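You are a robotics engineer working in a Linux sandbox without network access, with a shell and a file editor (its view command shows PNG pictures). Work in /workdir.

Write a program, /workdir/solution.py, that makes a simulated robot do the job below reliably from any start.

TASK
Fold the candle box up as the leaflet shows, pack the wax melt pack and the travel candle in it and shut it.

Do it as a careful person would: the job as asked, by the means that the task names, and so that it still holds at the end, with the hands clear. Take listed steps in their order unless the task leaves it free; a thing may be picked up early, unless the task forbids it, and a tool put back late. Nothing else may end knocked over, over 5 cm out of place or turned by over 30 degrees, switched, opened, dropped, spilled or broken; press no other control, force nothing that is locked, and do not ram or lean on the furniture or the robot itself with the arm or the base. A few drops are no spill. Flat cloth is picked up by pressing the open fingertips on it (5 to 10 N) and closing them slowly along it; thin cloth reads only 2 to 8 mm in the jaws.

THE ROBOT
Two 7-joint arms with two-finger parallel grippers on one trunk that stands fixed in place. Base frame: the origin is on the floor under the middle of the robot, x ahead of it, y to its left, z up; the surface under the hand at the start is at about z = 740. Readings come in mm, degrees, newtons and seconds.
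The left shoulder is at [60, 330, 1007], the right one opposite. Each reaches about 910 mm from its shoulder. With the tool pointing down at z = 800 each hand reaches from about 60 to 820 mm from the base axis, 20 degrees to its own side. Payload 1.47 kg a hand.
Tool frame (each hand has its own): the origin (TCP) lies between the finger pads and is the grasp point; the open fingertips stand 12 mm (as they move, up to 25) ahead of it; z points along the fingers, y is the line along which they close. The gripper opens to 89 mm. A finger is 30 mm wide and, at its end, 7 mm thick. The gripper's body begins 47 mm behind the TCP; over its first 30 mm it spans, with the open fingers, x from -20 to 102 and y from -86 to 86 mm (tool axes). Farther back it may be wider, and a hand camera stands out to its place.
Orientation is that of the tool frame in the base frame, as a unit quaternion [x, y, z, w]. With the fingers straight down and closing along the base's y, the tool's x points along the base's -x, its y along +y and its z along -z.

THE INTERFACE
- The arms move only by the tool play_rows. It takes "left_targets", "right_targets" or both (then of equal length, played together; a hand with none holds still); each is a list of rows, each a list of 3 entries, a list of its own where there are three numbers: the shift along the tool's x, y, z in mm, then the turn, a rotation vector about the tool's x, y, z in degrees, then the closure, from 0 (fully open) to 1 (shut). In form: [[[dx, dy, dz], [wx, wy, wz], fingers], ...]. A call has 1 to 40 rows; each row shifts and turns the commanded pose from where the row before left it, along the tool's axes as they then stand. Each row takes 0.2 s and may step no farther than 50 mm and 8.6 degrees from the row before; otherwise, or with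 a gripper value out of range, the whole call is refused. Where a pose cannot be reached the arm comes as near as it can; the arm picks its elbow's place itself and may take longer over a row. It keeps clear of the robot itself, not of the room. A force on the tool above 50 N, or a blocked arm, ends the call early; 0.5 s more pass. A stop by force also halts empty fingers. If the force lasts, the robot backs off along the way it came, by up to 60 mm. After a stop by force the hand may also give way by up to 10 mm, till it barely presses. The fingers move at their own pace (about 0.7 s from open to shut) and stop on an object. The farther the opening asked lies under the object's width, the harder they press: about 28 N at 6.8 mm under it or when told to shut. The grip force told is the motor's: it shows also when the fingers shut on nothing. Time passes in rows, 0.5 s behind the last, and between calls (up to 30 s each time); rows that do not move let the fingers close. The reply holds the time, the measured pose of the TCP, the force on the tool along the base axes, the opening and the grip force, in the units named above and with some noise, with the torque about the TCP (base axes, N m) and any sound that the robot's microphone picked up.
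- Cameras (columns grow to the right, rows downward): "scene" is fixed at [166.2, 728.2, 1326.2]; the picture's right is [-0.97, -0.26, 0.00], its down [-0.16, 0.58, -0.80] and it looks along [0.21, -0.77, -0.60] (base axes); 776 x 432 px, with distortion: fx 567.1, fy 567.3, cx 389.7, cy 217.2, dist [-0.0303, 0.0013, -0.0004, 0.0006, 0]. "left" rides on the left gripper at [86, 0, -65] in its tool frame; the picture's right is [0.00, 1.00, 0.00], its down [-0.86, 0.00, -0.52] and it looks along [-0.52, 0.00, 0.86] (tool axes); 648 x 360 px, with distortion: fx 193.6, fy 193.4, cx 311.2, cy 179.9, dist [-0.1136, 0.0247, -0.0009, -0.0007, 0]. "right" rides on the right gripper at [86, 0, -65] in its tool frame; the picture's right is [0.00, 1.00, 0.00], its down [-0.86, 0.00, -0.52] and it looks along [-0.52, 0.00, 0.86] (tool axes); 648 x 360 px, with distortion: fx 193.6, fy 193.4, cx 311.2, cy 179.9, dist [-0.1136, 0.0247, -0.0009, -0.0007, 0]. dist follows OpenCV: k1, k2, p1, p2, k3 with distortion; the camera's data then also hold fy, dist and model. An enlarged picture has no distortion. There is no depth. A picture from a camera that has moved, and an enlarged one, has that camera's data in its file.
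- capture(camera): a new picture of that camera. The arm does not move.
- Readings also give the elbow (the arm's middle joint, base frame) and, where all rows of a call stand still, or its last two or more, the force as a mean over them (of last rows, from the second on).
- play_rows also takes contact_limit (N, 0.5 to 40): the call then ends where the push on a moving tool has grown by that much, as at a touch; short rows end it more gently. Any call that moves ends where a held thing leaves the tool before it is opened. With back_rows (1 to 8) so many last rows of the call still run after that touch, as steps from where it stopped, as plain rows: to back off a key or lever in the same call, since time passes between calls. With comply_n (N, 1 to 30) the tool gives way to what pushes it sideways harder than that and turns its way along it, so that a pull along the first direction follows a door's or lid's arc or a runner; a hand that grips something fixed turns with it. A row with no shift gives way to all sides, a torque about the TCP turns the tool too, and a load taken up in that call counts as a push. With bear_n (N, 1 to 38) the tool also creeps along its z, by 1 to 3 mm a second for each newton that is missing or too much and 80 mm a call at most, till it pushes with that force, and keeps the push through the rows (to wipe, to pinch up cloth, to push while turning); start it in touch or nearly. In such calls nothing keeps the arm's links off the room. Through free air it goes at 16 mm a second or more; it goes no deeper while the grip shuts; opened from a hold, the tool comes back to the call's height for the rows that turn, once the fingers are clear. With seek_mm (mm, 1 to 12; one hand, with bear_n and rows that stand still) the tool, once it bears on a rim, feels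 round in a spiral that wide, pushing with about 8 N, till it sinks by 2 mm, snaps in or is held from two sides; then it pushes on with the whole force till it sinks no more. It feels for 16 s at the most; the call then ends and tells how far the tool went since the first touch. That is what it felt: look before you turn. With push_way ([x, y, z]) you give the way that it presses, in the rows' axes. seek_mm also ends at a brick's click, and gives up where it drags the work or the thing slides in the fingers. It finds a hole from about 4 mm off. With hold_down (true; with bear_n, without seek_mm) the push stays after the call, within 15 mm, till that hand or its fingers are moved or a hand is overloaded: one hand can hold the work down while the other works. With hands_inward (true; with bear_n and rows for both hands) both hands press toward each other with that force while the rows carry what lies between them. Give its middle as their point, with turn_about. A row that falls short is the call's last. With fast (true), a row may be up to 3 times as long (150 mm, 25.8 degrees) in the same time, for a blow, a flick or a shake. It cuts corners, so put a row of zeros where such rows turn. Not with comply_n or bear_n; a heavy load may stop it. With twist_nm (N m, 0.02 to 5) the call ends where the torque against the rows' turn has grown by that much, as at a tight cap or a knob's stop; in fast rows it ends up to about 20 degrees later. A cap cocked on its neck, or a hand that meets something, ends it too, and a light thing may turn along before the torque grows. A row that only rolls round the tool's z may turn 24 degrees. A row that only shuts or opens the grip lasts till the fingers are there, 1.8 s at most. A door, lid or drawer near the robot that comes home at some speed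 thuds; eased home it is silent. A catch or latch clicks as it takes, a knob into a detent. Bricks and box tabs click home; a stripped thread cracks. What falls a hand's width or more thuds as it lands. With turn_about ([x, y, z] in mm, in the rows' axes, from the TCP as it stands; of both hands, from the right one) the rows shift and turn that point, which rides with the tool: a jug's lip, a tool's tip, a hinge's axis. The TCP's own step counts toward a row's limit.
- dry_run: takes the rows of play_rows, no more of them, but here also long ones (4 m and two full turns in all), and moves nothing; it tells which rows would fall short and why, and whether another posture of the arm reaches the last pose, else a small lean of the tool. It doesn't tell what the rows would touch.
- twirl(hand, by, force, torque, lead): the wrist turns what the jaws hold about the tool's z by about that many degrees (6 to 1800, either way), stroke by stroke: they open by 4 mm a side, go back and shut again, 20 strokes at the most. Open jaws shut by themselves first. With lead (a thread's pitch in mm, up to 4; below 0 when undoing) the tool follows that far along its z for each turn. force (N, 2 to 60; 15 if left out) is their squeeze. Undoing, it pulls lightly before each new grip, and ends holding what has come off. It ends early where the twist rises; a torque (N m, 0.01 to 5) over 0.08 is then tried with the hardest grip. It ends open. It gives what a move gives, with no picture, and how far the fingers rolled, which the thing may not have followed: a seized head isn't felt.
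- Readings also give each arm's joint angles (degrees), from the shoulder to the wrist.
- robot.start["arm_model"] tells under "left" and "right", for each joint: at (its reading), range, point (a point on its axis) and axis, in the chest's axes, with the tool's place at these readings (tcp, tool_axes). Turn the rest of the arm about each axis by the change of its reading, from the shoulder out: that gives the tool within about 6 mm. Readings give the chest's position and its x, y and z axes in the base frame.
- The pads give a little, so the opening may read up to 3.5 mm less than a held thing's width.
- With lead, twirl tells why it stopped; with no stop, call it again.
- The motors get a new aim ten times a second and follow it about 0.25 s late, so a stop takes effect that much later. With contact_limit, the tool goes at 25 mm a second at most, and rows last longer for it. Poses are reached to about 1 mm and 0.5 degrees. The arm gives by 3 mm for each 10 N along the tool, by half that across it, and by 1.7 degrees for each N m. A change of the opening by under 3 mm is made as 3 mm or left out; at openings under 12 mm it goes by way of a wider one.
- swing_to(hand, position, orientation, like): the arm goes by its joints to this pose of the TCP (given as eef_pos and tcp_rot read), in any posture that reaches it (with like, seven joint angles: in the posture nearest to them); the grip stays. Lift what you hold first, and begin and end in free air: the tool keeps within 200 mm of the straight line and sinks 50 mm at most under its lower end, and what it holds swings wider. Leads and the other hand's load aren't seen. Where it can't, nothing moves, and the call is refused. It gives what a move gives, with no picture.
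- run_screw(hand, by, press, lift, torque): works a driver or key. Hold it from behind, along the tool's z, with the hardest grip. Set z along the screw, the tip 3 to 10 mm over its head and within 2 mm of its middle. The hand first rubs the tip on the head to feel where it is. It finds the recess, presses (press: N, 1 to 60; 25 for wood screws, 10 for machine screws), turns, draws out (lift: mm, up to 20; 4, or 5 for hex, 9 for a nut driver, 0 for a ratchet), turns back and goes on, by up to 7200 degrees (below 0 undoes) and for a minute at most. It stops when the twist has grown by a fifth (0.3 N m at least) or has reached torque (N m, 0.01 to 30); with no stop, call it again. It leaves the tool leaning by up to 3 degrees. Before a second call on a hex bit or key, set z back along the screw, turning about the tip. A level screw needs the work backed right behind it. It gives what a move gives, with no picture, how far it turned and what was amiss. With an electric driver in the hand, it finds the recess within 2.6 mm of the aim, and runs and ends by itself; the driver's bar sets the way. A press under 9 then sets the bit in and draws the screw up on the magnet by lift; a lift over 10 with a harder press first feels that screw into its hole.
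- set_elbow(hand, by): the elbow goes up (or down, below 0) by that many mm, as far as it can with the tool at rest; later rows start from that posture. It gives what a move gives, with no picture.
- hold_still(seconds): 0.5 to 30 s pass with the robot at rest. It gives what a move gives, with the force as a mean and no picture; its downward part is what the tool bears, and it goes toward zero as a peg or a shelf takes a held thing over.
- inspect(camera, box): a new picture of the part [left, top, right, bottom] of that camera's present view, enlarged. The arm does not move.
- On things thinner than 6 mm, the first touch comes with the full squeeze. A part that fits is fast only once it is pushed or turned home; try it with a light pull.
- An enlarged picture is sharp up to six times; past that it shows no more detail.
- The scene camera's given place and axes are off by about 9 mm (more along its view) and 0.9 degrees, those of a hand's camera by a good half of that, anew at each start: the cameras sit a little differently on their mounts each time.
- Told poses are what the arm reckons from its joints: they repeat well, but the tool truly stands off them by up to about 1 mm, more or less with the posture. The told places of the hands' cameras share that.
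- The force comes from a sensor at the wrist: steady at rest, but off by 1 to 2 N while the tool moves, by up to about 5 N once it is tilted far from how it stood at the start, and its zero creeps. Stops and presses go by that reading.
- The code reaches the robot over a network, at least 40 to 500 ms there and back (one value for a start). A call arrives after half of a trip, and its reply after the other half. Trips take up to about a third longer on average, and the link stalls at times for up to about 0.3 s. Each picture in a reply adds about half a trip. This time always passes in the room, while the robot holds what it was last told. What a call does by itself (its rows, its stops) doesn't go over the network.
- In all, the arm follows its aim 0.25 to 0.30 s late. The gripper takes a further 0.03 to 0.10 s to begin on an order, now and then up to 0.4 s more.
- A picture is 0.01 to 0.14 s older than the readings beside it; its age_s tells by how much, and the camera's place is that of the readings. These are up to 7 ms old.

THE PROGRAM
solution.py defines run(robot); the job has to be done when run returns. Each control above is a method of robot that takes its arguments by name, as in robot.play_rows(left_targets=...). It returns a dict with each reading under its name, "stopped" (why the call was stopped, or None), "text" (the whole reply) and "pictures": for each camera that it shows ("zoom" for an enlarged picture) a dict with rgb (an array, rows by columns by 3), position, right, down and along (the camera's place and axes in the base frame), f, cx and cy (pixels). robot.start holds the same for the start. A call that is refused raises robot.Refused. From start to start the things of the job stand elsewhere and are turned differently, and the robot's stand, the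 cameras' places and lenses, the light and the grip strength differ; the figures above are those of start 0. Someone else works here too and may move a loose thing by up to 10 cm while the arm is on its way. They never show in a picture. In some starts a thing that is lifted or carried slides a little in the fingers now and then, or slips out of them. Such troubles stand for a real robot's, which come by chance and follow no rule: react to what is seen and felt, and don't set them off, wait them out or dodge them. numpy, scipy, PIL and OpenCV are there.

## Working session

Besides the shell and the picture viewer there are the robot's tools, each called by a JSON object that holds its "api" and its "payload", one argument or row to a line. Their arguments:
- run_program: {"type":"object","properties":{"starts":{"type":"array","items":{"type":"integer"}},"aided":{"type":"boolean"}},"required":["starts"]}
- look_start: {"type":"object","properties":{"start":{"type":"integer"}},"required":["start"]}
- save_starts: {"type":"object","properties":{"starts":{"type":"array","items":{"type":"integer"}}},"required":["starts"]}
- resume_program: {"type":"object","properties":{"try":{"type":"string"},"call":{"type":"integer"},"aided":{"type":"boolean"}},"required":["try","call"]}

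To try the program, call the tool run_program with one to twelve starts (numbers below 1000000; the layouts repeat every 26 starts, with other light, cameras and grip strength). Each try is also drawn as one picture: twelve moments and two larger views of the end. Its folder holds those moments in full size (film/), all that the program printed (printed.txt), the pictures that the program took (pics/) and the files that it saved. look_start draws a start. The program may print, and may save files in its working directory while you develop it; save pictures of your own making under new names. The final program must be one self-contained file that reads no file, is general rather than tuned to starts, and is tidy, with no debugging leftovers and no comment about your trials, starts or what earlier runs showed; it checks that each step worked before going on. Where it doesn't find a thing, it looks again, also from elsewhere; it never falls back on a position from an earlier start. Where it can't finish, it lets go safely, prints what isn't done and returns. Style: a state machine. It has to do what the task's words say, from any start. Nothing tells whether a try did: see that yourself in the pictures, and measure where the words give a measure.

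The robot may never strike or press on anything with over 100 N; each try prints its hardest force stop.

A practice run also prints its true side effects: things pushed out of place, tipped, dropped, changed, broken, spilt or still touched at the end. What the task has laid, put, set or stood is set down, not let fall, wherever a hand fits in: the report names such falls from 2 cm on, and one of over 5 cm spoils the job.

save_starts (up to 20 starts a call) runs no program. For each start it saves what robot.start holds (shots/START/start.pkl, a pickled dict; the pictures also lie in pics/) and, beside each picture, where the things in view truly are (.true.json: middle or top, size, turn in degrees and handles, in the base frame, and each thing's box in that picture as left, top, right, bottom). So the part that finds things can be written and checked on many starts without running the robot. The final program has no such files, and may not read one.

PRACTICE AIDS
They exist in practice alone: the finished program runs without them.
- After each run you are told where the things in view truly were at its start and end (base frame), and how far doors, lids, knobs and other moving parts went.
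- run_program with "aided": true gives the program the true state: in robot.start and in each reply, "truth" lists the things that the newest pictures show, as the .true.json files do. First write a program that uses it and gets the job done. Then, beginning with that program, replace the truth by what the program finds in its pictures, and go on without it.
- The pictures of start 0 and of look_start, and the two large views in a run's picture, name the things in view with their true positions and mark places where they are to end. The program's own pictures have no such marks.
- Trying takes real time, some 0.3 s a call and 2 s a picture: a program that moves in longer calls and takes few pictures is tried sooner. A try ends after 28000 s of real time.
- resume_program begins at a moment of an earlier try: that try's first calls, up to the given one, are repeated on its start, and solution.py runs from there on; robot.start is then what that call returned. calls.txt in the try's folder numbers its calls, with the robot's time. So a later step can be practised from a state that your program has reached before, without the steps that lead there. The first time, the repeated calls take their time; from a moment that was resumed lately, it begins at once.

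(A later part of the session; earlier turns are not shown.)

{"api": "run_program", "payload": {
  "starts": [28,30,51,41,31,29],
  "aided": true
}}

```text
start 28: the program ran to its end; ended at 205 s after 107 calls; force stops 0; side effects: class tee was pushed out of place; picture: runs/068_start28/film.png
truly, at the start (base frame, mm): candle box middle [404.0, 38.0, 742.0], turned 15.0 degrees; wax melt pack middle [552.0, -231.0, 752.0], turned 91.0 degrees; candle box inside top [404.0, 40.0, 743.0], turned 15.0 degrees; travel candle middle [553.0, 74.0, 754.0], turned -53.0 degrees; towel middle [419.0, -361.0, 759.0], its own corners [[326.0, -364.0, 741.0], [409.0, -405.0, 741.0], [543.0, -382.0, 741.0], [490.0, -356.0, 772.0]], 20% lying open; candle box inner wall middle [438.0, -87.0, 742.0], turned to 0.0 degrees (shut 90.0, open 0.0); candle box wall top middle [432.0, -65.0, 742.0], turned to 0.0 degrees (shut 90.0, open 0.0); candle box back wall middle [382.0, 119.0, 742.0], turned to 0.4 degrees (shut 90.0, open 0.0); candle box left front ear middle [341.0, -67.0, 742.0], turned to 0.1 degrees (shut 90.0, open 0.0); candle box front wall middle [426.0, -43.0, 742.0], turned to 0.1 degrees (shut 90.0, open 0.0); candle box lid middle [362.0, 195.0, 743.0], turned to 0.2 degrees (shut 90.0, open 0.0); candle box left back ear middle [297.0, 96.0, 742.0], turned to -0.0 degrees (shut 90.0, open 0.0); candle box right back ear middle [468.0, 141.0, 742.0], turned to -0.0 degrees (shut 90.0, open 0.0); candle box left lid wing middle [285.0, 177.0, 743.0], turned to -0.0 degrees (shut 90.0, open 0.0); candle box left side middle [319.0, 15.0, 742.0], turned to -0.0 degrees (shut 90.0, open 0.0); candle box right lid wing middle [437.0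, 218.0, 743.0], turned to -0.0 degrees (shut 90.0, open 0.0)
truly, at the end (base frame, mm): candle box middle [386.0, -65.0, 742.0], turned 0.0 degrees; wax melt pack middle [552.0, -231.0, 752.0], turned 91.0 degrees; candle box inside top [386.0, -63.0, 743.0], turned 0.0 degrees; travel candle middle [553.0, 74.0, 754.0], turned -53.0 degrees; candle box left side middle [312.0, -65.0, 761.0], turned to 73.7 degrees (shut 90.0, open 0.0); candle box right side middle [474.0, -64.0, 747.0], turned to 14.0 degrees (shut 90.0, open 0.0); candle box right front ear middle [474.0, -149.0, 746.0], turned to 1.0 degrees (shut 90.0, open 0.0); candle box left back ear middle [311.0, 18.0, 761.0], turned to -0.4 degrees (shut 90.0, open 0.0); candle box left front ear middle [312.0, -150.0, 760.0], turned to 0.2 degrees (shut 90.0, open 0.0); candle box front wall middle [386.0, -148.0, 742.0], turned to 1.0 degrees (shut 90.0, open 0.0); candle box wall top middle [386.0, -171.0, 742.0], turned to 0.4 degrees (shut 90.0, open 0.0); candle box right back ear middle [474.0, 19.0, 747.0], turned to 0.0 degrees (shut 90.0, open 0.0); candle box inner wall middle [387.0, -194.0, 743.0], turned to 0.2 degrees (shut 90.0, open 0.0); candle box back wall middle [386.0, 19.0, 743.0], turned to 1.2 degrees (shut 90.0, open 0.0); candle box left lid wing middle [307.0, 100.0, 746.0], turned to 1.4 degrees (shut 90.0, open 0.0); candle box lid middle [386.0, 98.0, 746.0], turned to 1.5 degrees (shut 90.0, open 0.0)
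truly, parts that move: candle box inner wall turns from 90 (shut) to 0 (open) degrees: 0 at the start, 0 to 0.2 on the way, 0.2 at the end; candle box wall top turns from 90 (shut) to 0 (open) degrees: 0 at the start, 0 to 0.5 on the way, 0.4 at the end; candle box back wall turns from 90 (shut) to 0 (open) degrees: 0.4 at the start, -0.3 to 9.3 on the way, 1.2 at the end; candle box left front ear turns from 90 (shut) to 0 (open) degrees: 0.1 at the start, 0.1 to 0.7 on the way, 0.2 at the end; candle box front wall turns from 90 (shut) to 0 (open) degrees: 0.1 at the start, 0.1 to 3.3 on the way, 1 at the end; candle box lid turns from 90 (shut) to 0 (open) degrees: 0.2 at the start, -0.2 to 8.7 on the way, 1.5 at the end; candle box left back ear turns from 90 (shut) to 0 (open) degrees: -0 at the start, -4.4 to 0.8 on the way, -0.4 at the end; candle box right back ear turns from 90 (shut) to 0 (open) degrees: -0 at the start, -0 to -0 on the way, 0 at the end
The box is folded, packed and shut.

start 30: the program crashed; ended at 159 s after 81 calls; force stops 0; side effects: none; picture: runs/068_start30/film.png
truly, at the start (base frame, mm): candle box middle [486.0, 121.0, 742.0], turned -2.0 degrees; wax melt pack middle [605.0, -100.0, 752.0], turned 6.0 degrees; candle box inside top [486.0, 123.0, 743.0], turned -2.0 degrees; travel candle middle [623.0, 176.0, 754.0], turned -58.0 degrees; towel middle [469.0, -261.0, 759.0], its own corners [[376.0, -264.0, 741.0], [459.0, -305.0, 741.0], [593.0, -282.0, 741.0], [540.0, -256.0, 772.0]], 20% lying open; candle box inner wall middle [481.0, -8.0, 742.0], turned to 0.0 degrees (shut 90.0, open 0.0); candle box wall top middle [482.0, 15.0, 742.0], turned to 0.0 degrees (shut 90.0, open 0.0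); candle box left lid wing middle [412.0, 288.0, 743.0], turned to 0.0 degrees (shut 90.0, open 0.0); candle box front wall middle [483.0, 37.0, 742.0], turned to 0.1 degrees (shut 90.0, open 0.0); candle box left front ear middle [394.0, 39.0, 742.0], turned to 0.0 degrees (shut 90.0, open 0.0); candle box left back ear middle [400.0, 207.0, 742.0], turned to -0.0 degrees (shut 90.0, open 0.0); candle box lid middle [491.0, 283.0, 743.0], turned to 0.2 degrees (shut 90.0, open 0.0); yellow t-shirt middle [440.0, 436.0, 768.0], its own corners (two of the hem, then the upper outer ends) [[377.0, 454.0, 742.0], [406.0, 367.0, 742.0], [435.0, 340.0, 741.0], [396.0, 518.0, 741.0]], the middle of its top edge [540.0, 415.0, 742.0], 20% lying open; candle box back wall middle [488.0, 205.0, 742.0], turned to 0.4 degrees (shut 90.0, open 0.0); candle box right front ear middle [571.0, 33.0, 742.0], turned to 0.0 degrees (shut 90.0, open 0.0); candle box lid flap middle [493.0, 357.0, 744.0], turned to -0.0 degrees (shut 90.0, open 0.0)
truly, at the end (base frame, mm): candle box middle [510.0, 86.0, 742.0], turned -6.0 degrees; wax melt pack middle [607.0, -101.0, 752.0], turned 3.0 degrees; candle box inside top [510.0, 87.0, 744.0], turned -6.0 degrees; travel candle middle [650.0, 185.0, 754.0], turned -59.0 degrees; yellow t-shirt middle [431.0, 436.0, 763.0], its own corners (two of the hem, then the upper outer ends) [[365.0, 476.0, 742.0], [400.0, 361.0, 742.0], [473.0, 305.0, 742.0], [394.0, 529.0, 741.0]], the middle of its top edge [534.0, 412.0, 742.0], 24% lying open; candle box right lid wing middle [605.0, 242.0, 745.0], turned to 1.4 degrees (shut 90.0, open 0.0); candle box right back ear middle [606.0, 160.0, 744.0], turned to 0.2 degrees (shut 90.0, open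 0.0); candle box lid middle [526.0, 247.0, 745.0], turned to 0.3 degrees (shut 90.0, open 0.0); candle box back wall middle [518.0, 169.0, 743.0], turned to -0.1 degrees (shut 90.0, open 0.0); candle box lid flap middle [533.0, 321.0, 746.0], turned to -0.2 degrees (shut 90.0, open 0.0); candle box left lid wing middle [448.0, 257.0, 745.0], turned to 1.4 degrees (shut 90.0, open 0.0); candle box left back ear middle [444.0, 175.0, 762.0], turned to 0.0 degrees (shut 90.0, open 0.0); candle box right side middle [599.0, 77.0, 743.0], turned to 1.4 degrees (shut 90.0, open 0.0); candle box left side middle [435.0, 93.0, 761.0], turned to 71.7 degrees (shut 90.0, open 0.0); box leaflet middle [792.0, 45.0, 873.0], turned -89.0 degrees; candle box right front ear middle [590.0, -7.0, 742.0], turned to 1.3 degrees (shut 90.0, open 0.0)
truly, parts that move: candle box inner wall turns from 90 (shut) to 0 (open) degrees: 0 at the start, 0 to 0.1 on the way, 0.1 at the end; candle box wall top turns from 90 (shut) to 0 (open) degrees: 0 at the start, 0 to 0.3 on the way, 0.3 at the end; candle box left lid wing turns from 90 (shut) to 0 (open) degrees: 0 at the start, 0 to 4.1 on the way, 1.4 at the end; candle box front wall turns from 90 (shut) to 0 (open) degrees: 0.1 at the start, 0.1 to 4 on the way, 0.9 at the end; candle box left front ear turns from 90 (shut) to 0 (open) degrees: 0 at the start, 0 to 0.5 on the way, 0.3 at the end; candle box left back ear turns from 90 (shut) to 0 (open) degrees: -0 at the start, -0 to 0.1 on the way, 0 at the end; candle box lid turns from 90 (shut) to 0 (open) degrees: 0.2 at the start, -0.5 to 1.5 on the way, 0.3 at the end; candle box back wall turns from 90 (shut) to 0 (open) degrees: 0.4 at the start, -0.7 to 9.5 on the way,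 -0.1 at the end
free_blank: the box was not to be made out.
Traceback (most recent call last):
  File "solution.py", line 1942, in run
    try: s.run(state)
         ~~~~~^^^^^^^
  File "solution.py", line 1079, in run
    Rehearsal(self).plan(state)
    ~~~~~~~~~~~~~~~~~~~~^^^^^^^
  File "solution.py", line 1763, in plan
    getattr(self, state)()
    ~~~~~~~~~~~~~~~~~~~~^^
  File "solution.py", line 1240, in check_snag
    self.snag = find_snag(views, self.box)
                ~~~~~~~~~^^^^^^^^^^^^^^^^^
  File "solution.py", line 873, in find_snag
    solid = CELL * cv2.distanceTransform(cloth, cv2.DIST_L2, 5) >= 12
                   ~~~~~~~~~~~~~~~~~~~~~^^^^^^^^^^^^^^^^^^^^^^^
cv2.error: OpenCV(4.12.0) :-1: error: (-5:Bad argument) in function 'distanceTransform'
> Overload resolution failed:
>  - src is not a numpy array, neither a scalar
>  - Expected Ptr<cv::UMat> for argument 'src'

start 51: the program ran to its end; ended at 157 s after 69 calls; force stops 2, the hardest at 50 N; side effects: none; picture: runs/068_start51/film.png
truly, at the start (base frame, mm): candle box middle [381.0, 40.0, 742.0], turned 19.0 degrees; wax melt pack middle [552.0, -136.0, 752.0], turned -45.0 degrees; candle box inside top [381.0, 42.0, 743.0], turned 19.0 degrees; travel candle middle [567.0, 142.0, 754.0], turned -103.0 degrees; candle box inner wall middle [424.0, -82.0, 742.0], turned to 0.0 degrees (shut 90.0, open 0.0); candle box wall top middle [416.0, -60.0, 742.0], turned to 0.0 degrees (shut 90.0, open 0.0); candle box front wall middle [409.0, -39.0, 742.0], turned to 0.0 degrees (shut 90.0, open 0.0); candle box right front ear middle [493.0, -11.0, 742.0], turned to -0.0 degrees (shut 90.0, open 0.0); candle box left front ear middle [326.0, -69.0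, 742.0], turned to 0.1 degrees (shut 90.0, open 0.0); candle box right lid wing middle [401.0, 222.0, 743.0], turned to 0.0 degrees (shut 90.0, open 0.0); yellow t-shirt middle [390.0, 336.0, 768.0], its own corners (two of the hem, then the upper outer ends) [[327.0, 354.0, 742.0], [356.0, 266.0, 742.0], [385.0, 240.0, 741.0], [346.0, 418.0, 741.0]], the middle of its top edge [490.0, 315.0, 742.0], 20% lying open; candle box right back ear middle [437.0, 148.0, 742.0], turned to -0.0 degrees (shut 90.0, open 0.0); candle box lid middle [328.0, 193.0, 743.0], turned to 0.2 degrees (shut 90.0, open 0.0); candle box back wall middle [354.0, 119.0, 742.0], turned to 0.4 degrees (shut 90.0, open 0.0); candle box right side middle [465.0, 69.0, 742.0], turned to -0.0 degrees (shut 90.0, open 0.0); candle box left side middle [297.0, 11.0, 742.0], turned to 0.0 degrees (shut 90.0, open 0.0)
truly, at the end (base frame, mm): candle box middle [409.0, 52.0, 743.0], turned 25.0 degrees; wax melt pack middle [552.0, -136.0, 752.0], turned -45.0 degrees; candle box inside top [408.0, 53.0, 745.0], turned 25.0 degrees; travel candle middle [567.0, 142.0, 754.0], turned -103.0 degrees; candle box left side middle [342.0, 20.0, 762.0], turned to 75.4 degrees (shut 90.0, open 0.0); candle box left front ear middle [378.0, -57.0, 760.0], turned to 0.0 degrees (shut 90.0, open 0.0); candle box front wall middle [445.0, -24.0, 742.0], turned to 1.1 degrees (shut 90.0, open 0.0); candle box right side middle [490.0, 89.0, 744.0], turned to 1.2 degrees (shut 90.0, open 0.0); candle box wall top middle [454.0, -45.0, 741.0], turned to 0.2 degrees (shut 90.0, open 0.0); candle box right front ear middle [525.0, 12.0, 742.0], turned to 1.2 degrees (shut 90.0, open 0.0); candle box left back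 ear middle [307.0, 95.0, 764.0], turned to -1.3 degrees (shut 90.0, open 0.0); candle box back wall middle [374.0, 128.0, 746.0], turned to 2.8 degrees (shut 90.0, open 0.0); candle box inner wall middle [464.0, -65.0, 742.0], turned to 0.2 degrees (shut 90.0, open 0.0); candle box right back ear middle [454.0, 164.0, 746.0], turned to 0.0 degrees (shut 90.0, open 0.0); candle box lid middle [341.0, 198.0, 755.0], turned to 2.6 degrees (shut 90.0, open 0.0); candle box right lid wing middle [411.0, 234.0, 755.0], turned to 0.3 degrees (shut 90.0, open 0.0)
truly, parts that move: candle box inner wall turns from 90 (shut) to 0 (open) degrees: 0 at the start, 0 to 0.2 on the way, 0.2 at the end; candle box wall top turns from 90 (shut) to 0 (open) degrees: 0 at the start, 0 to 0.3 on the way, 0.2 at the end; candle box front wall turns from 90 (shut) to 0 (open) degrees: 0 at the start, 0 to 3.3 on the way, 1.1 at the end; candle box right front ear turns from 90 (shut) to 0 (open) degrees: -0 at the start, -0 to 1.4 on the way, 1.2 at the end; candle box left front ear turns from 90 (shut) to 0 (open) degrees: 0.1 at the start, 0 to 0.7 on the way, 0 at the end; candle box right lid wing turns from 90 (shut) to 0 (open) degrees: 0 at the start, 0 to 0.3 on the way, 0.3 at the end; candle box right back ear turns from 90 (shut) to 0 (open) degrees: -0 at the start, -0 to -0 on the way, 0 at the end; candle box lid turns from 90 (shut) to 0 (open) degrees: 0.2 at the start, 0.2 to 5.2 on the way, 2.6 at the end
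fold_near_side: stopped in row 2 (left hand): the force on the tool passed its limit at 50 N (the readings are from after the stop); the commanded pose is now the measured one.
fold_near_side: stopped in row 16 (left hand): the force on the tool passed its limit at 50 N (the readings are from after the stop); the commanded pose is now the measured one.
Not done: fold near side and the steps after it.

start 41: the program ran to its end; ended at 199 s after 89 calls; force stops 0; side effects: none; picture: runs/068_start41/film.png
truly, at the start (base frame, mm): candle box middle [452.0, 97.0, 742.0], turned 164.0 degrees; wax melt pack middle [588.0, -181.0, 752.0], turned -165.0 degrees; candle box inside top [451.0, 95.0, 744.0], turned 164.0 degrees; travel candle middle [629.0, 148.0, 754.0], turned -57.0 degrees; candle box left lid wing middle [482.0, -84.0, 742.0], turned to 0.0 degrees (shut 90.0, open 0.0); candle box lid middle [407.0, -59.0, 742.0], turned to 0.2 degrees (shut 90.0, open 0.0); candle box lid flap middle [387.0, -130.0, 742.0], turned to 0.0 degrees (shut 90.0, open 0.0); candle box left back ear middle [514.0, -8.0, 742.0], turned to 0.2 degrees (shut 90.0, open 0.0); candle box back wall middle [429.0, 16.0, 742.0], turned to 0.2 degrees (shut 90.0, open 0.0); candle box right lid wing middle [331.0, -40.0, 742.0], turned to -0.0 degrees (shut 90.0, open 0.0); yellow t-shirt middle [440.0, 336.0, 768.0], its own corners (two of the hem, then the upper outer ends) [[377.0, 354.0, 742.0], [406.0, 267.0, 742.0], [436.0, 240.0, 741.0], [396.0, 418.0, 741.0]], the middle of its top edge [540.0, 315.0, 742.0], 21% lying open; candle box right front ear middle [390.0, 203.0, 743.0], turned to -0.0 degrees (shut 90.0, open 0.0); candle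 box right back ear middle [344.0, 41.0, 742.0], turned to 0.0 degrees (shut 90.0, open 0.0); candle box wall top middle [481.0, 199.0, 743.0], turned to 0.0 degrees (shut 90.0, open 0.0); candle box inner wall middle [488.0, 221.0, 743.0], turned to 0.0 degrees (shut 90.0, open 0.0); candle box front wall middle [475.0, 177.0, 743.0], turned to 0.0 degrees (shut 90.0, open 0.0)
truly, at the end (base frame, mm): candle box middle [402.0, 12.0, 742.0], turned 179.0 degrees; wax melt pack middle [588.0, -181.0, 752.0], turned -165.0 degrees; candle box inside top [402.0, 10.0, 744.0], turned 179.0 degrees; travel candle middle [629.0, 148.0, 754.0], turned -57.0 degrees; candle box right side middle [327.0, 13.0, 761.0], turned to 70.7 degrees (shut 90.0, open 0.0); candle box left front ear middle [492.0, 95.0, 748.0], turned to 0.5 degrees (shut 90.0, open 0.0); candle box left side middle [490.0, 10.0, 747.0], turned to 14.1 degrees (shut 90.0, open 0.0); candle box right back ear middle [326.0, -70.0, 760.0], turned to 1.0 degrees (shut 90.0, open 0.0); candle box right front ear middle [328.0, 98.0, 761.0], turned to -0.3 degrees (shut 90.0, open 0.0); candle box front wall middle [404.0, 95.0, 743.0], turned to 1.1 degrees (shut 90.0, open 0.0); candle box wall top middle [404.0, 118.0, 744.0], turned to 0.0 degrees (shut 90.0, open 0.0); candle box left back ear middle [489.0, -73.0, 747.0], turned to 1.2 degrees (shut 90.0, open 0.0); candle box inner wall middle [405.0, 141.0, 745.0], turned to -0.3 degrees (shut 90.0, open 0.0); candle box back wall middle [401.0, -72.0, 742.0], turned to 0.1 degrees (shut 90.0, open 0.0); candle box right lid wing middle [321.0, -152.0, 742.0], turned to 1.4 degrees (shut 90.0, open 0.0); candle box lid middle [400.0, -151.0,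 741.0], turned to 0.3 degrees (shut 90.0, open 0.0)
truly, parts that move: candle box left lid wing turns from 90 (shut) to 0 (open) degrees: 0 at the start, 0 to 0 on the way, 0 at the end; candle box lid turns from 90 (shut) to 0 (open) degrees: 0.2 at the start, 0 to 11 on the way, 0.3 at the end; candle box lid flap turns from 90 (shut) to 0 (open) degrees: 0 at the start, 0 to 0 on the way, 0 at the end; candle box left back ear turns from 90 (shut) to 0 (open) degrees: 0.2 at the start, 0.2 to 1.3 on the way, 1.2 at the end; candle box back wall turns from 90 (shut) to 0 (open) degrees: 0.2 at the start, 0 to 9.6 on the way, 0.1 at the end; candle box right lid wing turns from 90 (shut) to 0 (open) degrees: -0 at the start, -0 to 2.7 on the way, 1.4 at the end; candle box right front ear turns from 90 (shut) to 0 (open) degrees: -0 at the start, -0.4 to 0.1 on the way, -0.3 at the end; candle box right back ear turns from 90 (shut) to 0 (open) degrees: 0 at the start, 0 to 1.1 on the way, 1 at the end
The box is folded, packed and shut.

start 31: the program ran to its end; ended at 176 s after 94 calls; force stops 0; side effects: none; picture: runs/068_start31/film.png
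truly, at the start (base frame, mm): candle box middle [420.0, 140.0, 742.0], turned -152.0 degrees; wax melt pack middle [593.0, -189.0, 752.0], turned -172.0 degrees; candle box inside top [421.0, 138.0, 744.0], turned -152.0 degrees; travel candle middle [591.0, 170.0, 754.0], turned -70.0 degrees; candle box right lid wing middle [429.0, -43.0, 742.0], turned to 0.0 degrees (shut 90.0, open 0.0); candle box lid flap middle [532.0, -68.0, 742.0], turned to -0.0 degrees (shut 90.0, open 0.0); candle box front wall middle [380.0, 213.0, 743.0], turned to 0.2 degrees (shut 90.0, open 0.0); candle box wall top middle [369.0, 233.0, 743.0], turned to 0.0 degrees (shut 90.0, open 0.0); candle box left front ear middle [457.0, 256.0, 743.0], turned to -0.0 degrees (shut 90.0, open 0.0); candle box lid middle [497.0, -3.0, 742.0], turned to 0.2 degrees (shut 90.0, open 0.0); candle box inner wall middle [358.0, 253.0, 743.0], turned to 0.0 degrees (shut 90.0, open 0.0); candle box left side middle [498.0, 182.0, 742.0], turned to -0.0 degrees (shut 90.0, open 0.0); towel middle [419.0, -311.0, 759.0], its own corners [[325.0, -314.0, 741.0], [409.0, -355.0, 741.0], [543.0, -332.0, 741.0], [490.0, -306.0, 772.0]], 20% lying open; candle box right back ear middle [382.0, 24.0, 742.0], turned to 0.3 degrees (shut 90.0, open 0.0); candle box right front ear middle [302.0, 172.0, 743.0], turned to -0.0 degrees (shut 90.0, open 0.0); candle box right side middle [342.0, 97.0, 742.0], turned to -0.0 degrees (shut 90.0, open 0.0)
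truly, at the end (base frame, mm): candle box middle [402.0, 63.0, 742.0], turned 180.0 degrees; wax melt pack middle [595.0, -192.0, 752.0], turned -170.0 degrees; candle box inside top [402.0, 62.0, 743.0], turned 180.0 degrees; travel candle middle [591.0, 170.0, 754.0], turned -70.0 degrees; candle box right side middle [327.0, 64.0, 760.0], turned to 73.4 degrees (shut 90.0, open 0.0); candle box left side middle [490.0, 63.0, 746.0], turned to 13.3 degrees (shut 90.0, open 0.0); candle box left front ear middle [490.0, 148.0, 746.0], turned to 0.7 degrees (shut 90.0, open 0.0); candle box right back ear middle [327.0, -19.0, 760.0], turned to 0.7 degrees (shut 90.0, open 0.0); candle box right front ear middle [327.0, 149.0, 760.0], turned to -1.3 degrees (shut 90.0, open 0.0); candle box front wall middle [402.0, 147.0, 742.0], turned to 1.1 degrees (shut 90.0, open 0.0); candle box wall top middle [402.0, 170.0, 742.0], turned to 0.7 degrees (shut 90.0, open 0.0); candle box left back ear middle [489.0, -20.0, 746.0], turned to 1.1 degrees (shut 90.0, open 0.0); candle box inner wall middle [402.0, 193.0, 743.0], turned to 0.6 degrees (shut 90.0, open 0.0); candle box back wall middle [402.0, -20.0, 742.0], turned to -0.1 degrees (shut 90.0, open 0.0); candle box right lid wing middle [322.0, -101.0, 742.0], turned to 1.4 degrees (shut 90.0, open 0.0); candle box lid middle [401.0, -99.0, 742.0], turned to 0.1 degrees (shut 90.0, open 0.0)
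truly, parts that move: candle box right lid wing turns from 90 (shut) to 0 (open) degrees: 0 at the start, 0 to 2.7 on the way, 1.4 at the end; candle box lid flap turns from 90 (shut) to 0 (open) degrees: -0 at the start, -0 to -0 on the way, -0 at the end; candle box front wall turns from 90 (shut) to 0 (open) degrees: 0.2 at the start, 0.2 to 2.7 on the way, 1.1 at the end; candle box wall top turns from 90 (shut) to 0 (open) degrees: 0 at the start, 0 to 0.9 on the way, 0.7 at the end; candle box left front ear turns from 90 (shut) to 0 (open) degrees: -0 at the start, -0 to 0.7 on the way, 0.7 at the end; candle box lid turns from 90 (shut) to 0 (open) degrees: 0.2 at the start, 0 to 10.7 on the way, 0.1 at the end; candle box inner wall turns from 90 (shut) to 0 (open) degrees: 0 at the start, 0 to 0.7 on the way, 0.6 at the end; candle box left side turns from 90 (shut) to 0 (open) degrees: -0 at the start, -0 to 35.7 on the way, 13.3 at the end
The box is folded, packed and shut.

start 29: the program ran to its end; ended at 192 s after 91 calls; force stops 0; side effects: none; picture: runs/068_start29/film.png
truly, at the start (base frame, mm): candle box middle [426.0, 49.0, 742.0], turned 174.0 degrees; wax melt pack middle [608.0, -228.0, 752.0], turned -159.0 degrees; candle box inside top [426.0, 48.0, 744.0], turned 174.0 degrees; travel candle middle [607.0, 34.0, 754.0], turned -85.0 degrees; yellow t-shirt middle [440.0, 286.0, 768.0], its own corners (two of the hem, then the upper outer ends) [[377.0, 304.0, 742.0], [406.0, 217.0, 742.0], [437.0, 189.0, 741.0], [396.0, 368.0, 741.0]], the middle of its top edge [540.0, 265.0, 742.0], 21% lying open; candle box inner wall middle [439.0, 178.0, 744.0], turned to 0.0 degrees (shut 90.0, open 0.0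); candle box wall top middle [437.0, 156.0, 743.0], turned to 0.0 degrees (shut 90.0, open 0.0); candle box front wall middle [435.0, 133.0, 743.0], turned to 0.3 degrees (shut 90.0, open 0.0); candle box right front ear middle [347.0, 143.0, 743.0], turned to -0.0 degrees (shut 90.0, open 0.0); candle box left front ear middle [523.0, 125.0, 743.0], turned to -0.0 degrees (shut 90.0, open 0.0); candle box lid flap middle [403.0, -186.0, 742.0], turned to -0.0 degrees (shut 90.0, open 0.0); candle box right side middle [338.0, 58.0, 742.0], turned to -0.0 degrees (shut 90.0, open 0.0); candle box left side middle [515.0, 41.0, 742.0], turned to -0.0 degrees (shut 90.0, open 0.0); candle box left lid wing middle [489.0, -122.0, 742.0], turned to -0.0 degrees (shut 90.0, open 0.0); candle box lid middle [410.0, -112.0, 742.0], turned to 0.3 degrees (shut 90.0, open 0.0); candle box back wall middle [418.0, -34.0, 742.0], turned to 0.2 degrees (shut 90.0, open 0.0)
truly, at the end (base frame, mm): candle box middle [401.0, -35.0, 742.0], turned -180.0 degrees; wax melt pack middle [608.0, -228.0, 752.0], turned -159.0 degrees; candle box inside top [401.0, -37.0, 743.0], turned -180.0 degrees; travel candle middle [607.0, 34.0, 754.0], turned -85.0 degrees; candle box right side middle [326.0, -36.0, 760.0], turned to 73.1 degrees (shut 90.0, open 0.0); candle box left back ear middle [489.0, -118.0, 746.0], turned to 1.2 degrees (shut 90.0, open 0.0); candle box left side middle [489.0, -35.0, 746.0], turned to 13.3 degrees (shut 90.0, open 0.0); candle box right front ear middle [326.0, 49.0, 760.0], turned to -0.6 degrees (shut 90.0, open 0.0); candle box right back ear middle [327.0, -119.0, 760.0], turned to 1.2 degrees (shut 90.0, open 0.0); candle box back wall middle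 [401.0, -119.0, 742.0], turned to -0.0 degrees (shut 90.0, open 0.0); candle box left front ear middle [489.0, 49.0, 746.0], turned to 0.2 degrees (shut 90.0, open 0.0); candle box left lid wing middle [480.0, -200.0, 742.0], turned to 1.5 degrees (shut 90.0, open 0.0); candle box front wall middle [401.0, 48.0, 742.0], turned to 1.0 degrees (shut 90.0, open 0.0); candle box wall top middle [401.0, 71.0, 742.0], turned to -0.1 degrees (shut 90.0, open 0.0); candle box lid middle [401.0, -198.0, 742.0], turned to 0.2 degrees (shut 90.0, open 0.0); candle box inner wall middle [401.0, 94.0, 743.0], turned to -0.0 degrees (shut 90.0, open 0.0)
truly, parts that move: candle box inner wall turns from 90 (shut) to 0 (open) degrees: 0 at the start, -0.1 to 0.3 on the way, -0 at the end; candle box wall top turns from 90 (shut) to 0 (open) degrees: 0 at the start, -0.2 to 0.5 on the way, -0.1 at the end; candle box front wall turns from 90 (shut) to 0 (open) degrees: 0.3 at the start, -0.3 to 2.5 on the way, 1 at the end; candle box right front ear turns from 90 (shut) to 0 (open) degrees: -0 at the start, -0.6 to -0 on the way, -0.6 at the end; candle box left front ear turns from 90 (shut) to 0 (open) degrees: -0 at the start, -0 to 0.2 on the way, 0.2 at the end; candle box lid flap turns from 90 (shut) to 0 (open) degrees: -0 at the start, -0 to -0 on the way, 0 at the end; candle box right side turns from 90 (shut) to 0 (open) degrees: -0 at the start, -0.1 to 124.1 on the way, 73.1 at the end; candle box left side turns from 90 (shut) to 0 (open) degrees: -0 at the start, -0 to 35.3 on the way, 13.3 at the end
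The box is folded, packed and shut.
```

```bash
cd /workdir; for s in 28 30 51; do echo "--- $s"; awk '/== fold_near_side/{f=1} f' runs/068_start$s/log.txt | grep -vE "^#[0-9]+ t[0-9]+ L[0-9]+ [FK]+(swing)? *$" | cut -c1-190 | awk -v s=$s '{ if (s==51 || g || /== free_blank/) {g=1; print} }' | head -60; done
```

```text
--- 28
== free_blank #51 t98 real420 [381.6 251.2 740 ]
#52 t103 L1200 K box[0 0 2 0 1] 
#53 t106 L1200 Kswing box[0 0 2 0 1] 
#54 t107 L1200 K -shirt[380 329 764] tee[35 22 9 0] box[0 0 2 0 1] 
#55 t111 L1200 F box[0 0 2 0 1] 
#56 t114 L1200 Fswing box[0 0 2 0 1] 
#57 t116 L1200 F box[0 0 2 0 1] 
 loc9 0.72 [1.3 -0.3 -0.2] 
#60 t117 L1203 K box[-1 0 2 1 1] 
#61 t120 L1204 K K[-0.8 0.1 -2.9]@[-36 214 16] FL=4 LID=0 BW=0 tee[34 18 2 0] box[0 -1 5 0 4] stopped in row 10 (left hand): the force on the tool changed by as much as was asked; the comman
#62 t123 L1206 K K[-0.7 -0.9 -6.7]@[-35 215 14] w7.6 FL=2 -shirt[379 325 761] tee[34 28 13 0] box[10 -3 3 1 2] 
#63 t125 L1207 K w7.6 box[11 -4 4 1 2] 
 loc10 0.72 [1.1 -0.2 -0.1] 
#66 t127 L1211 F w7.6 box[-1 0 4 0 2] 
#67 t128 L1212 F w2.9 w7.6 LS=80 box[1 0 3 0 1] 
#68 t132 L1214 F F[1.6 -3.6 0.4]@[90 -41 21] w3.2 K[-2.1 3.1 0.6]@[-42 214 25] w7.2 LS=77 FL=-2 -shirt[375 314 761] tee[35 77 58 0] box[19 -50 6 -1 3] stopped in row 15 (right hand): the for
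#69 t133 L1220 F w3.2 w7.2 tee[35 62 54 0] box[9 21 5 -1 3] 
#70 t135 L1221 F w7.2 LS=74 tee[35 56 49 0] box[2 0 1 -5 1] 
#71 t137 L1222 F w7.2 box[2 0 3 -5 2] 
#72 t139 L1223 Fbear F[-1.4 1.1 -7.6]@[54 139 7] w7.2 box[1 0 2 -5 2] 
#73 t141 L1223 Fbear F[-6.7 5.7 -22 ]@[54 139 6] w7.2 FL=-0 box[1 0 2 -5 1] 
#74 t145 L1225 K F[5.8 -5.2 -21 ]@[44 148 6] K[-4.2 3.9 0.9]@[-115 286 22] w6.5 LW=3 -shirt[388 343 758] tee[22 36 12 14] box[-20 14 5 0 3] stopped in row 16 (left hand): the force on the to
#75 t147 L1226 K F[4.6 -4.6 -22.6]@[45 147 6] w6.5 -shirt[382 330 760] box[-20 14 3 0 2] 
#76 t148 L1227 F w6.5 LW=1 tee[25 44 23 13] box[-10 6 1 0 1] 
 loc11 0.87 [4.7 0.1 -1.2] 
#79 t151 L1211 F w6.5 box[-4 0 1 1 1] 
#80 t152 L1212 F w2.9 w6.5 LS=80 
#81 t156 L1214 F F[4 -7.7 -0.2]@[87 -61 17] w3.2 K[-4.2 6.9 0.9]@[-66 242 26] w3.2 rq[41 -3 2 161 -19 13 138] -shirt[383 290 757] tee[42 121 96 7] box[16 -73 2 0 1] 
#82 t158 L1228 KF rq[41 -3 2 161 -19 12 137] LS=74 -shirt[385 296 757] tee[41 84 60 7] box[0 36 1 -5 1] 
#83 t160 L1229 KF box[0 36 1 -5 1] 
== crease_far_side #83 t160 real1786 [381.6 251.2 740 ]
#84 t163 L1249 F box[0 36 1 -5 1] 
#85 t165 L1249 Fswing box[0 36 1 -5 1] 
#86 t167 L1249 F box[0 36 1 -5 1] 
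#87 t169 L1249 K box[0 36 1 -5 1] 
#88 t174 L1249 Kswing box[0 36 1 -5 1] 
#89 t176 L1249 K box[0 36 1 -5 1] 
 loc12 0.89 [0.6 -0.2 -0.2] 
#93 t180 L1252 K w2.9 LS=80 box[1 -2 1 0 1] 
#94 t184 L1254 KF w3.2 box[0 -2 1 0 1] 
 loc13 0.86 [0.5 0.5 -0.3] 
#97 t186 L1258 F w3.2 
#98 t188 L1258 Fbear F[-0.8 2 -7.1]@[-87 -25 4] w3.2 BW=2 
#99 t190 L1258 Fbear F[-4.4 4.8 -21.9]@[-87 -25 4] w3.2 
 loc14 0.76 [1.8 -1.6 -0.1] 
#102 t195 L1263 K F[-4.5 5 -22.9]@[-88 -23 4] K[-2 0.8 0.5]@[32 14 99] w3.2 RS=36 BW=3 LID=8 box[-16 2 43 0 37] 
#103 t198 L1264 wait F[-4.3 4.7 -22.5]@[-88 -23 4] K[-2.6 1.2 0.1]@[31 14 100] w3.2 box[-16 2 43 0 37] 
#104 t200 L1266 K F[-3 4 -21]@[-89 -23 3] K[-1.2 -2.9 -0.4]@[61 14 51] w3.2 RS=14 LID=2 box[-5 2 17 -1 14] 
#105 t201 L1267 F w2.9 box[-5 1 18 -1 14] 
#106 t202 L1268 F w2.9 box[-4 1 18 -1 13] 
#107 t205 L1269 K LS=74 BW=1 box[-3 0 1 -1 0] 
STOP
end real2134 18:18:31 edge 252.0 (np.float64(-308.0), np.float64(240.0)) {'LS': 74, 'RS': 14, 'BW': 1, 'LW': 1, 'LID': 2, 'FW': 1, 'LBE': 0, 'FL': 0}
--- 30
== free_blank #48 t93 real376 [460 358 740]
 loc9 0.83 [-0.5 -1 -0.5] 
#54 t116 L1204 K K[-0.4 -0.3 -3 ]@[39 237 10] -shirt[438 433 763] tee[1 7 3 0] stopped in row 10 (left hand): the force on the tool changed by as much as was asked; the commanded pose now li
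#55 t119 L1206 K K[-2.2 -0.2 -9.4]@[40 238 9] w8.0 -shirt[443 433 763] tee[2 29 13 0] box[-1 -1 1 -2 0] 
#56 t121 L1207 K w6.3 box[-1 -1 1 -2 1] 
 loc10 0.77 [0.3 -1.6 -0.4] 
#59 t124 L1211 F w6.3 box[-1 2 1 1 1] 
#60 t125 L1212 F w2.8 w6.3 LS=81 candle[632 176 754] 
#61 t130 L1214 F F[0.9 -5.4 0.1]@[90 -62 23] w3.1 K[-1.1 5 -0.2]@[57 229 17] w5.9 LS=79 BW=-0 LID=-0 -shirt[441 420 764] tee[2 22 70 0] box[19 -70 6 0 3] stopped in row 19 (right hand): the 
#62 t132 L1220 F w3.1 w3.8 candle[649 184 754] tee[2 22 60 0] box[-52 35 4 1 2] 
#63 t134 L1221 F w3.8 LS=72 tee[2 22 54 0] box[-2 4 2 3 1] 
#64 t136 L1222 F F[-0.3 -0.3 -3 ]@[-54 161 7] w3.8 RW=2 box[-2 4 2 3 1] 
#65 t138 L1223 Fbear F[-1.8 1.1 -8.2]@[-54 161 6] w3.8 box[-2 4 2 3 1] 
#66 t141 L1223 Fbear F[-5.1 6.1 -21.9]@[-56 163 6] w3.8 box[-3 5 2 3 1] 
#67 t144 L1225 K F[-7.5 -6 -20.1]@[-50 172 6] K[5.4 3.5 1.3]@[117 294 19] w4.5 -shirt[426 441 763] tee[25 9 42 11] box[10 18 3 1 2] stopped in row 11 (left hand): the force on the tool chang
#68 t145 L1226 K F[-7 -5.1 -21.2]@[-51 172 6] w3.8 -shirt[431 435 763] box[9 17 2 1 1] 
#69 t147 L1227 F w3.8 tee[24 9 47 11] box[9 9 1 0 1] 
 loc13 0.50
FAILED the box was not to be made out
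#76 t151 L1042 K box[9 9 1 0 1] 
#77 t153 L1043 K box[9 10 1 0 1] 
#78 t154 L1044 K box[9 10 1 0 1] 
#79 t156 L1042 F box[9 10 1 0 1] 
#80 t157 L1043 F box[9 10 1 0 1] 
#81 t159 L1044 F box[9 10 1 0 1] 
Traceback (most recent call last):
 File "solution.py", line 1942, in run
 try: s.run(state)
 ~~~~~^^^^^^^
 File "solution.py", line 1079, in run
 Rehearsal(self).plan(state)
 ~~~~~~~~~~~~~~~~~~~~^^^^^^^
 File "solution.py", line 1763, in plan
 getattr(self, state)()
 ~~~~~~~~~~~~~~~~~~~~^^
 File "solution.py", line 1240, in check_snag
 self.snag = find_snag(views, self.box)
 ~~~~~~~~~^^^^^^^^^^^^^^^^^
 File "solution.py", line 873, in find_snag
 solid = CELL * cv2.distanceTransform(cloth, cv2.DIST_L2, 5) >= 12
 ~~~~~~~~~~~~~~~~~~~~~^^^^^^^^^^^^^^^^^^^^^^^
cv2.error: OpenCV(4.12.0) :-1: error: (-5:Bad argument) in function 'distanceTransform'
> Overload resolution failed:
> - src is not a numpy array, neither a scalar
> - Expected Ptr<cv::UMat> for argument 'src'


end real1806 18:12:51 edge 300.0 (np.float64(-216.0), np.float64(340.0)) {'LS': 72, 'RS': 1, 'FW': 2, 'BW': 0, 'LW': 2, 'LID': 0, 'RW': 2}
--- 51
== fold_near_side #31 t69 real270 [386 250.7 740 ]
#32 t73 L1298 K box[5 -3 6 3 3] 
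#33 t75 L1298 F F[0.9 -0 -1.3]@[106 -30 106] box[5 -3 6 3 3] 
 loc6 0.65 [-0.1 0.8 -0.5] near 14/12
#36 t79 L1300 K F[1 0.6 -1.1]@[102 -24 106] LID=2 box[-1 1 3 1 2] 
#37 t81 L1300 Kbear K[-2.1 -1.5 -6.9]@[-33 -20 3] BW=5 LID=4 box[-3 3 0 0 0] 
#38 t84 L1300 Kbear F[1 0.1 -1.1]@[102 -24 106] K[-6.4 -10.9 -30.5]@[-33 -21 3] box[-3 3 0 0 0] 
 loc7 0.89 [-0.6 0.2 -0.3] 
#41 t89 L1301 F F[1.3 0.5 -1.2]@[106 -30 10] K[-6.1 -10.3 -30.4]@[-30 -24 3] rq[-40 -24 111 166 11 -13 -46] 
#42 t96 L1302 F F[-1.6 1.2 -4.6]@[41 -31 30] K[-3.7 -7.3 -29.5]@[-32 -25 3] rq[-55 -22 114 157 4 -9 -50] LS=127 LBE=-5 box[-2 -2 0 0 0] 
#43 t106 L1303 wait F[-0.4 1.4 -3.9]@[41 -31 30] K[-3.7 -6.9 -29.3]@[-32 -26 3] box[-2 -2 0 0 0] 
#44 t109 L1304 F F[1.2 0.5 -1.1]@[73 -30 32] K[-3.7 -6.9 -29.6]@[-32 -26 3] rq[-40 -22 104 162 8 -8 -49] LS=75 LBE=-2 LID=5 box[-2 -2 0 0 0] 
#45 t110 L1305 F K[-3.6 -6.6 -29.7]@[-32 -26 3] rq[-20 -22 86 164 11 -3 -52] box[-2 -2 0 0 0] 
#46 t112 L1306 KF F[1.3 0.4 -1.2]@[86 -30 55] K[-1.1 -0.4 -2.7]@[-32 -26 4] rq[-19 -22 85 164 11 -2 -51] box[-2 -3 1 1 0] stopped in row 2 (left hand): the force on the tool passed its limit
FAILED stopped in row 2 (left hand): the force on the tool passed its limit at 50 N (the readings are from after the stop); the commanded pose is now the measured one
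#47 t113 L1042 K F[1.1 0.3 -1.2]@[85 -30 55] K[-0.3 0.5 -2.1]@[-32 -26 4] box[-2 -3 1 1 0] 
#48 t115 L1043 K F[1 0.4 -1.4]@[85 -30 55] BW=3 LID=3 box[-1 -3 3 0 1] 
#49 t117 L1044 K box[-1 -3 3 0 1] 
#50 t120 L1042 F F[1 0.4 -1.3]@[87 -30 56] rq[-18 -22 85 164 11 -2 -52] box[-1 -3 3 0 1] 
#51 t122 L1043 F F[1.3 1.1 -0.8]@[109 -29 95] rq[9 -30 62 166 17 9 -55] box[-1 -3 3 0 1] 
#52 t123 L1044 F F[1 0.5 -1.1]@[109 -30 159] box[-1 -3 3 0 1] 
== fold_near_side #52 t123 real574 [386 250.7 740 ]
#53 t126 L1298 K F[1 0.7 -1.2]@[110 -30 159] box[-1 -3 3 0 1] 
#54 t128 L1298 F F[1.2 0.6 -0.9]@[107 -30 105] rq[12 -31 58 166 16 12 -55] box[-1 -3 3 0 1] 
 loc8 0.93 [1.2 0.6 -0.1] near 80/75
#57 t132 L1300 K F[1.1 0.1 -1.1]@[107 -27 105] box[5 -4 2 4 1] 
#58 t134 L1300 Kbear F[1 0.4 -1.1]@[107 -27 105] K[-2 -1.4 -6.4]@[-32 -20 3] box[2 0 0 1 0] 
#59 t137 L1300 Kbear F[1 0.5 -1.1]@[107 -27 105] K[-6.9 -10.6 -30.1]@[-33 -21 3] BW=4 
 loc9 0.87 [0.4 -1.7 -0.4] 
#62 t142 L1301 F F[1.2 0.7 -1.3]@[107 -29 10] K[-6.6 -9.5 -29.5]@[-35 -19 3] 
#63 t146 L1302 F K[-0.2 -0.7 -2.2]@[-36 -20 4] rq[14 3 34 152 -95 14 28] LS=97 LID=5 box[-7 1 1 1 0] stopped in row 16 (left hand): the force on the tool passed its limit at 50 N (the readin
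FAILED stopped in row 16 (left hand): the force on the tool passed its limit at 50 N (the readings are from after the stop); the commanded pose is now the measured one
#64 t148 L1042 K K[0.1 -0.5 -2.9]@[-36 -20 4] box[-7 1 1 1 0] 
#65 t150 L1043 K F[0.7 0.8 -1.2]@[73 -29 32] LS=80 LID=3 box[-18 -1 2 4 1] 
#66 t152 L1044 K F[1 0.5 -1.1]@[73 -29 32] LS=75 BW=3 box[-32 3 2 3 1] 
#67 t153 L1042 F F[1.2 0.6 -1 ]@[74 -29 33] rq[14 2 34 152 -95 14 28] box[-32 3 2 3 1] 
#68 t155 L1043 F rq[20 -13 31 161 -63 9 2] box[-32 3 2 3 1] 
#69 t157 L1044 F F[1.1 0.5 -1.1]@[96 -30 158] box[-32 3 2 3 1] 
end real874 17:57:19 edge 248.0 (np.float64(-312.0), np.float64(240.0)) {'LS': 75, 'RS': 1, 'BW': 3, 'FW': 1, 'LW': 2, 'LID': 3, 'LBE': -2}
```

```bash
cd /workdir; for s in 41 31 29; do echo "--- $s"; awk '/== free_blank/{f=1} /== crease_far/{if(f)exit} f' runs/068_start$s/log.txt | grep -vE "^#[0-9]+ t[0-9]+ L[0-9]+ [FK]+(swing)? *(box.*)?$" | cut -c1-170; grep -E "tee\[" runs/068_start$s/log.txt | tail -1 | cut -c1-150; tail -1 runs/068_start$s/log.txt | cut -c1-60; done
```

```text
--- 41
== free_blank #48 t102 real353 [440.5 253.5 740 ]
 loc9 0.86 [0.5 -0.3 -0.1] 
#58 t128 L1204 F F[-0.6 0.6 -3.7]@[53 -146 13] -shirt[439 333 764] stopped in row 10 (left hand): the force on the tool changed by as much as was asked; the commanded pos
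#59 t131 L1206 F F[-1.4 0.6 -6 ]@[54 -146 10] w7.5 tee[3 16 7 0] box[-3 1 1 -1 0] 
#60 t134 L1207 F w7.1 
 loc10 0.84 [2.3 -1.7 -0.6] 
#63 t137 L1211 K w7.1 box[-2 1 1 0 0] 
#64 t139 L1212 K w7.1 w2.7 RS=75 tee[3 13 2 0] box[-1 2 1 0 0] 
#65 t144 L1214 K F[0.1 -6.5 0.3]@[58 -141 20] w7.1 K[0.2 7.2 -0.7]@[85 101 16] w3.1 -shirt[441 322 764] tee[3 11 55 1] box[13 79 3 1 2] 
#66 t148 L1228 FK RS=71 FW=0 tee[2 5 27 2] box[-4 -59 2 -3 1] 
#66 t148 L1228 FK RS=71 FW=0 tee[2 5 27 2] box[-4 -59 2 -3 1] 
end real1415 18:06:20 edge 300.0 (np.float64(-308.0), np.flo
--- 31
== free_blank #49 t94 real327 [393 302.5 740 ]
#50 t100 L1200 F tee[0 6 11 0] box[-2 0 1 1 0] 
 loc9 0.79 [2.6 0.2 0.2] 
#57 t114 L1204 F F[-0.7 0.8 -3 ]@[-61 -153 11] -shirt[391 382 763] box[-3 0 1 0 0] stopped in row 10 (left hand): the force on the tool changed by as much as was asked; t
#58 t116 L1206 F F[0.2 0.9 -8.2]@[-63 -152 11] w8.2 -shirt[386 378 762] box[-3 4 1 -1 0] 
#59 t118 L1207 F w7.4 tee[4 7 18 0] box[-2 2 4 -1 2] 
#62 t120 L1210 K w7.4 box[-2 2 4 -2 2] 
#65 t122 L1210 K w7.4 box[-2 2 4 -2 2] 
 loc12 0.61 [-0.5 -0.7 -0.3] 
#68 t124 L1211 K w7.4 box[1 0 4 0 2] 
#69 t126 L1212 K w7.4 w2.7 RS=75 box[0 0 4 1 2] 
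#70 t131 L1214 K w7.4 w2.7 rq[-60 -17 121 150 34 11 91] box[82 84 4 1 2] 
#71 t132 L1228 FK rq[-61 -16 122 150 34 12 91] RS=73 FW=1 tee[4 12 11 0] 
#71 t132 L1228 FK rq[-61 -16 122 150 34 12 91] RS=73 FW=1 tee[4 12 11 0] 
end real1272 18:04:10 edge 248.0 (np.float64(-264.0), np.flo
--- 29
== free_blank #50 t107 real325 [432 196 740]
 loc9 0.90 [1.3 1.3 -0.2] 
#58 t128 L1204 F F[-0.3 0.4 -2.7]@[6 -147 9] -shirt[438 282 765] box[-2 -1 1 0 0] stopped in row 10 (left hand): the force on the tool changed by as much as was asked; th
#59 t131 L1206 F F[-0.8 0.1 -6.2]@[6 -148 8] w8.1 tee[2 22 7 0] 
#60 t133 L1207 F w7.5 box[1 0 4 1 2] 
 loc10 0.65 [-0.9 -1.2 -1.3] 
#63 t136 L1211 K w7.5 box[1 1 4 1 2] 
#64 t137 L1212 K w7.5 w2.9 RS=77 box[0 1 4 0 2] 
#65 t143 L1214 K w7.5 w2.9 FW=-0 tee[1 21 21 0] box[45 110 3 0 2] 
#66 t145 L1228 FK RS=73 tee[1 16 24 1] box[0 2 1 0 0] 
#66 t145 L1228 FK RS=73 tee[1 16 24 1] box[0 2 1 0 0] 
end real1062 18:00:27 edge 296.0 (np.float64(-356.0), np.flo
```

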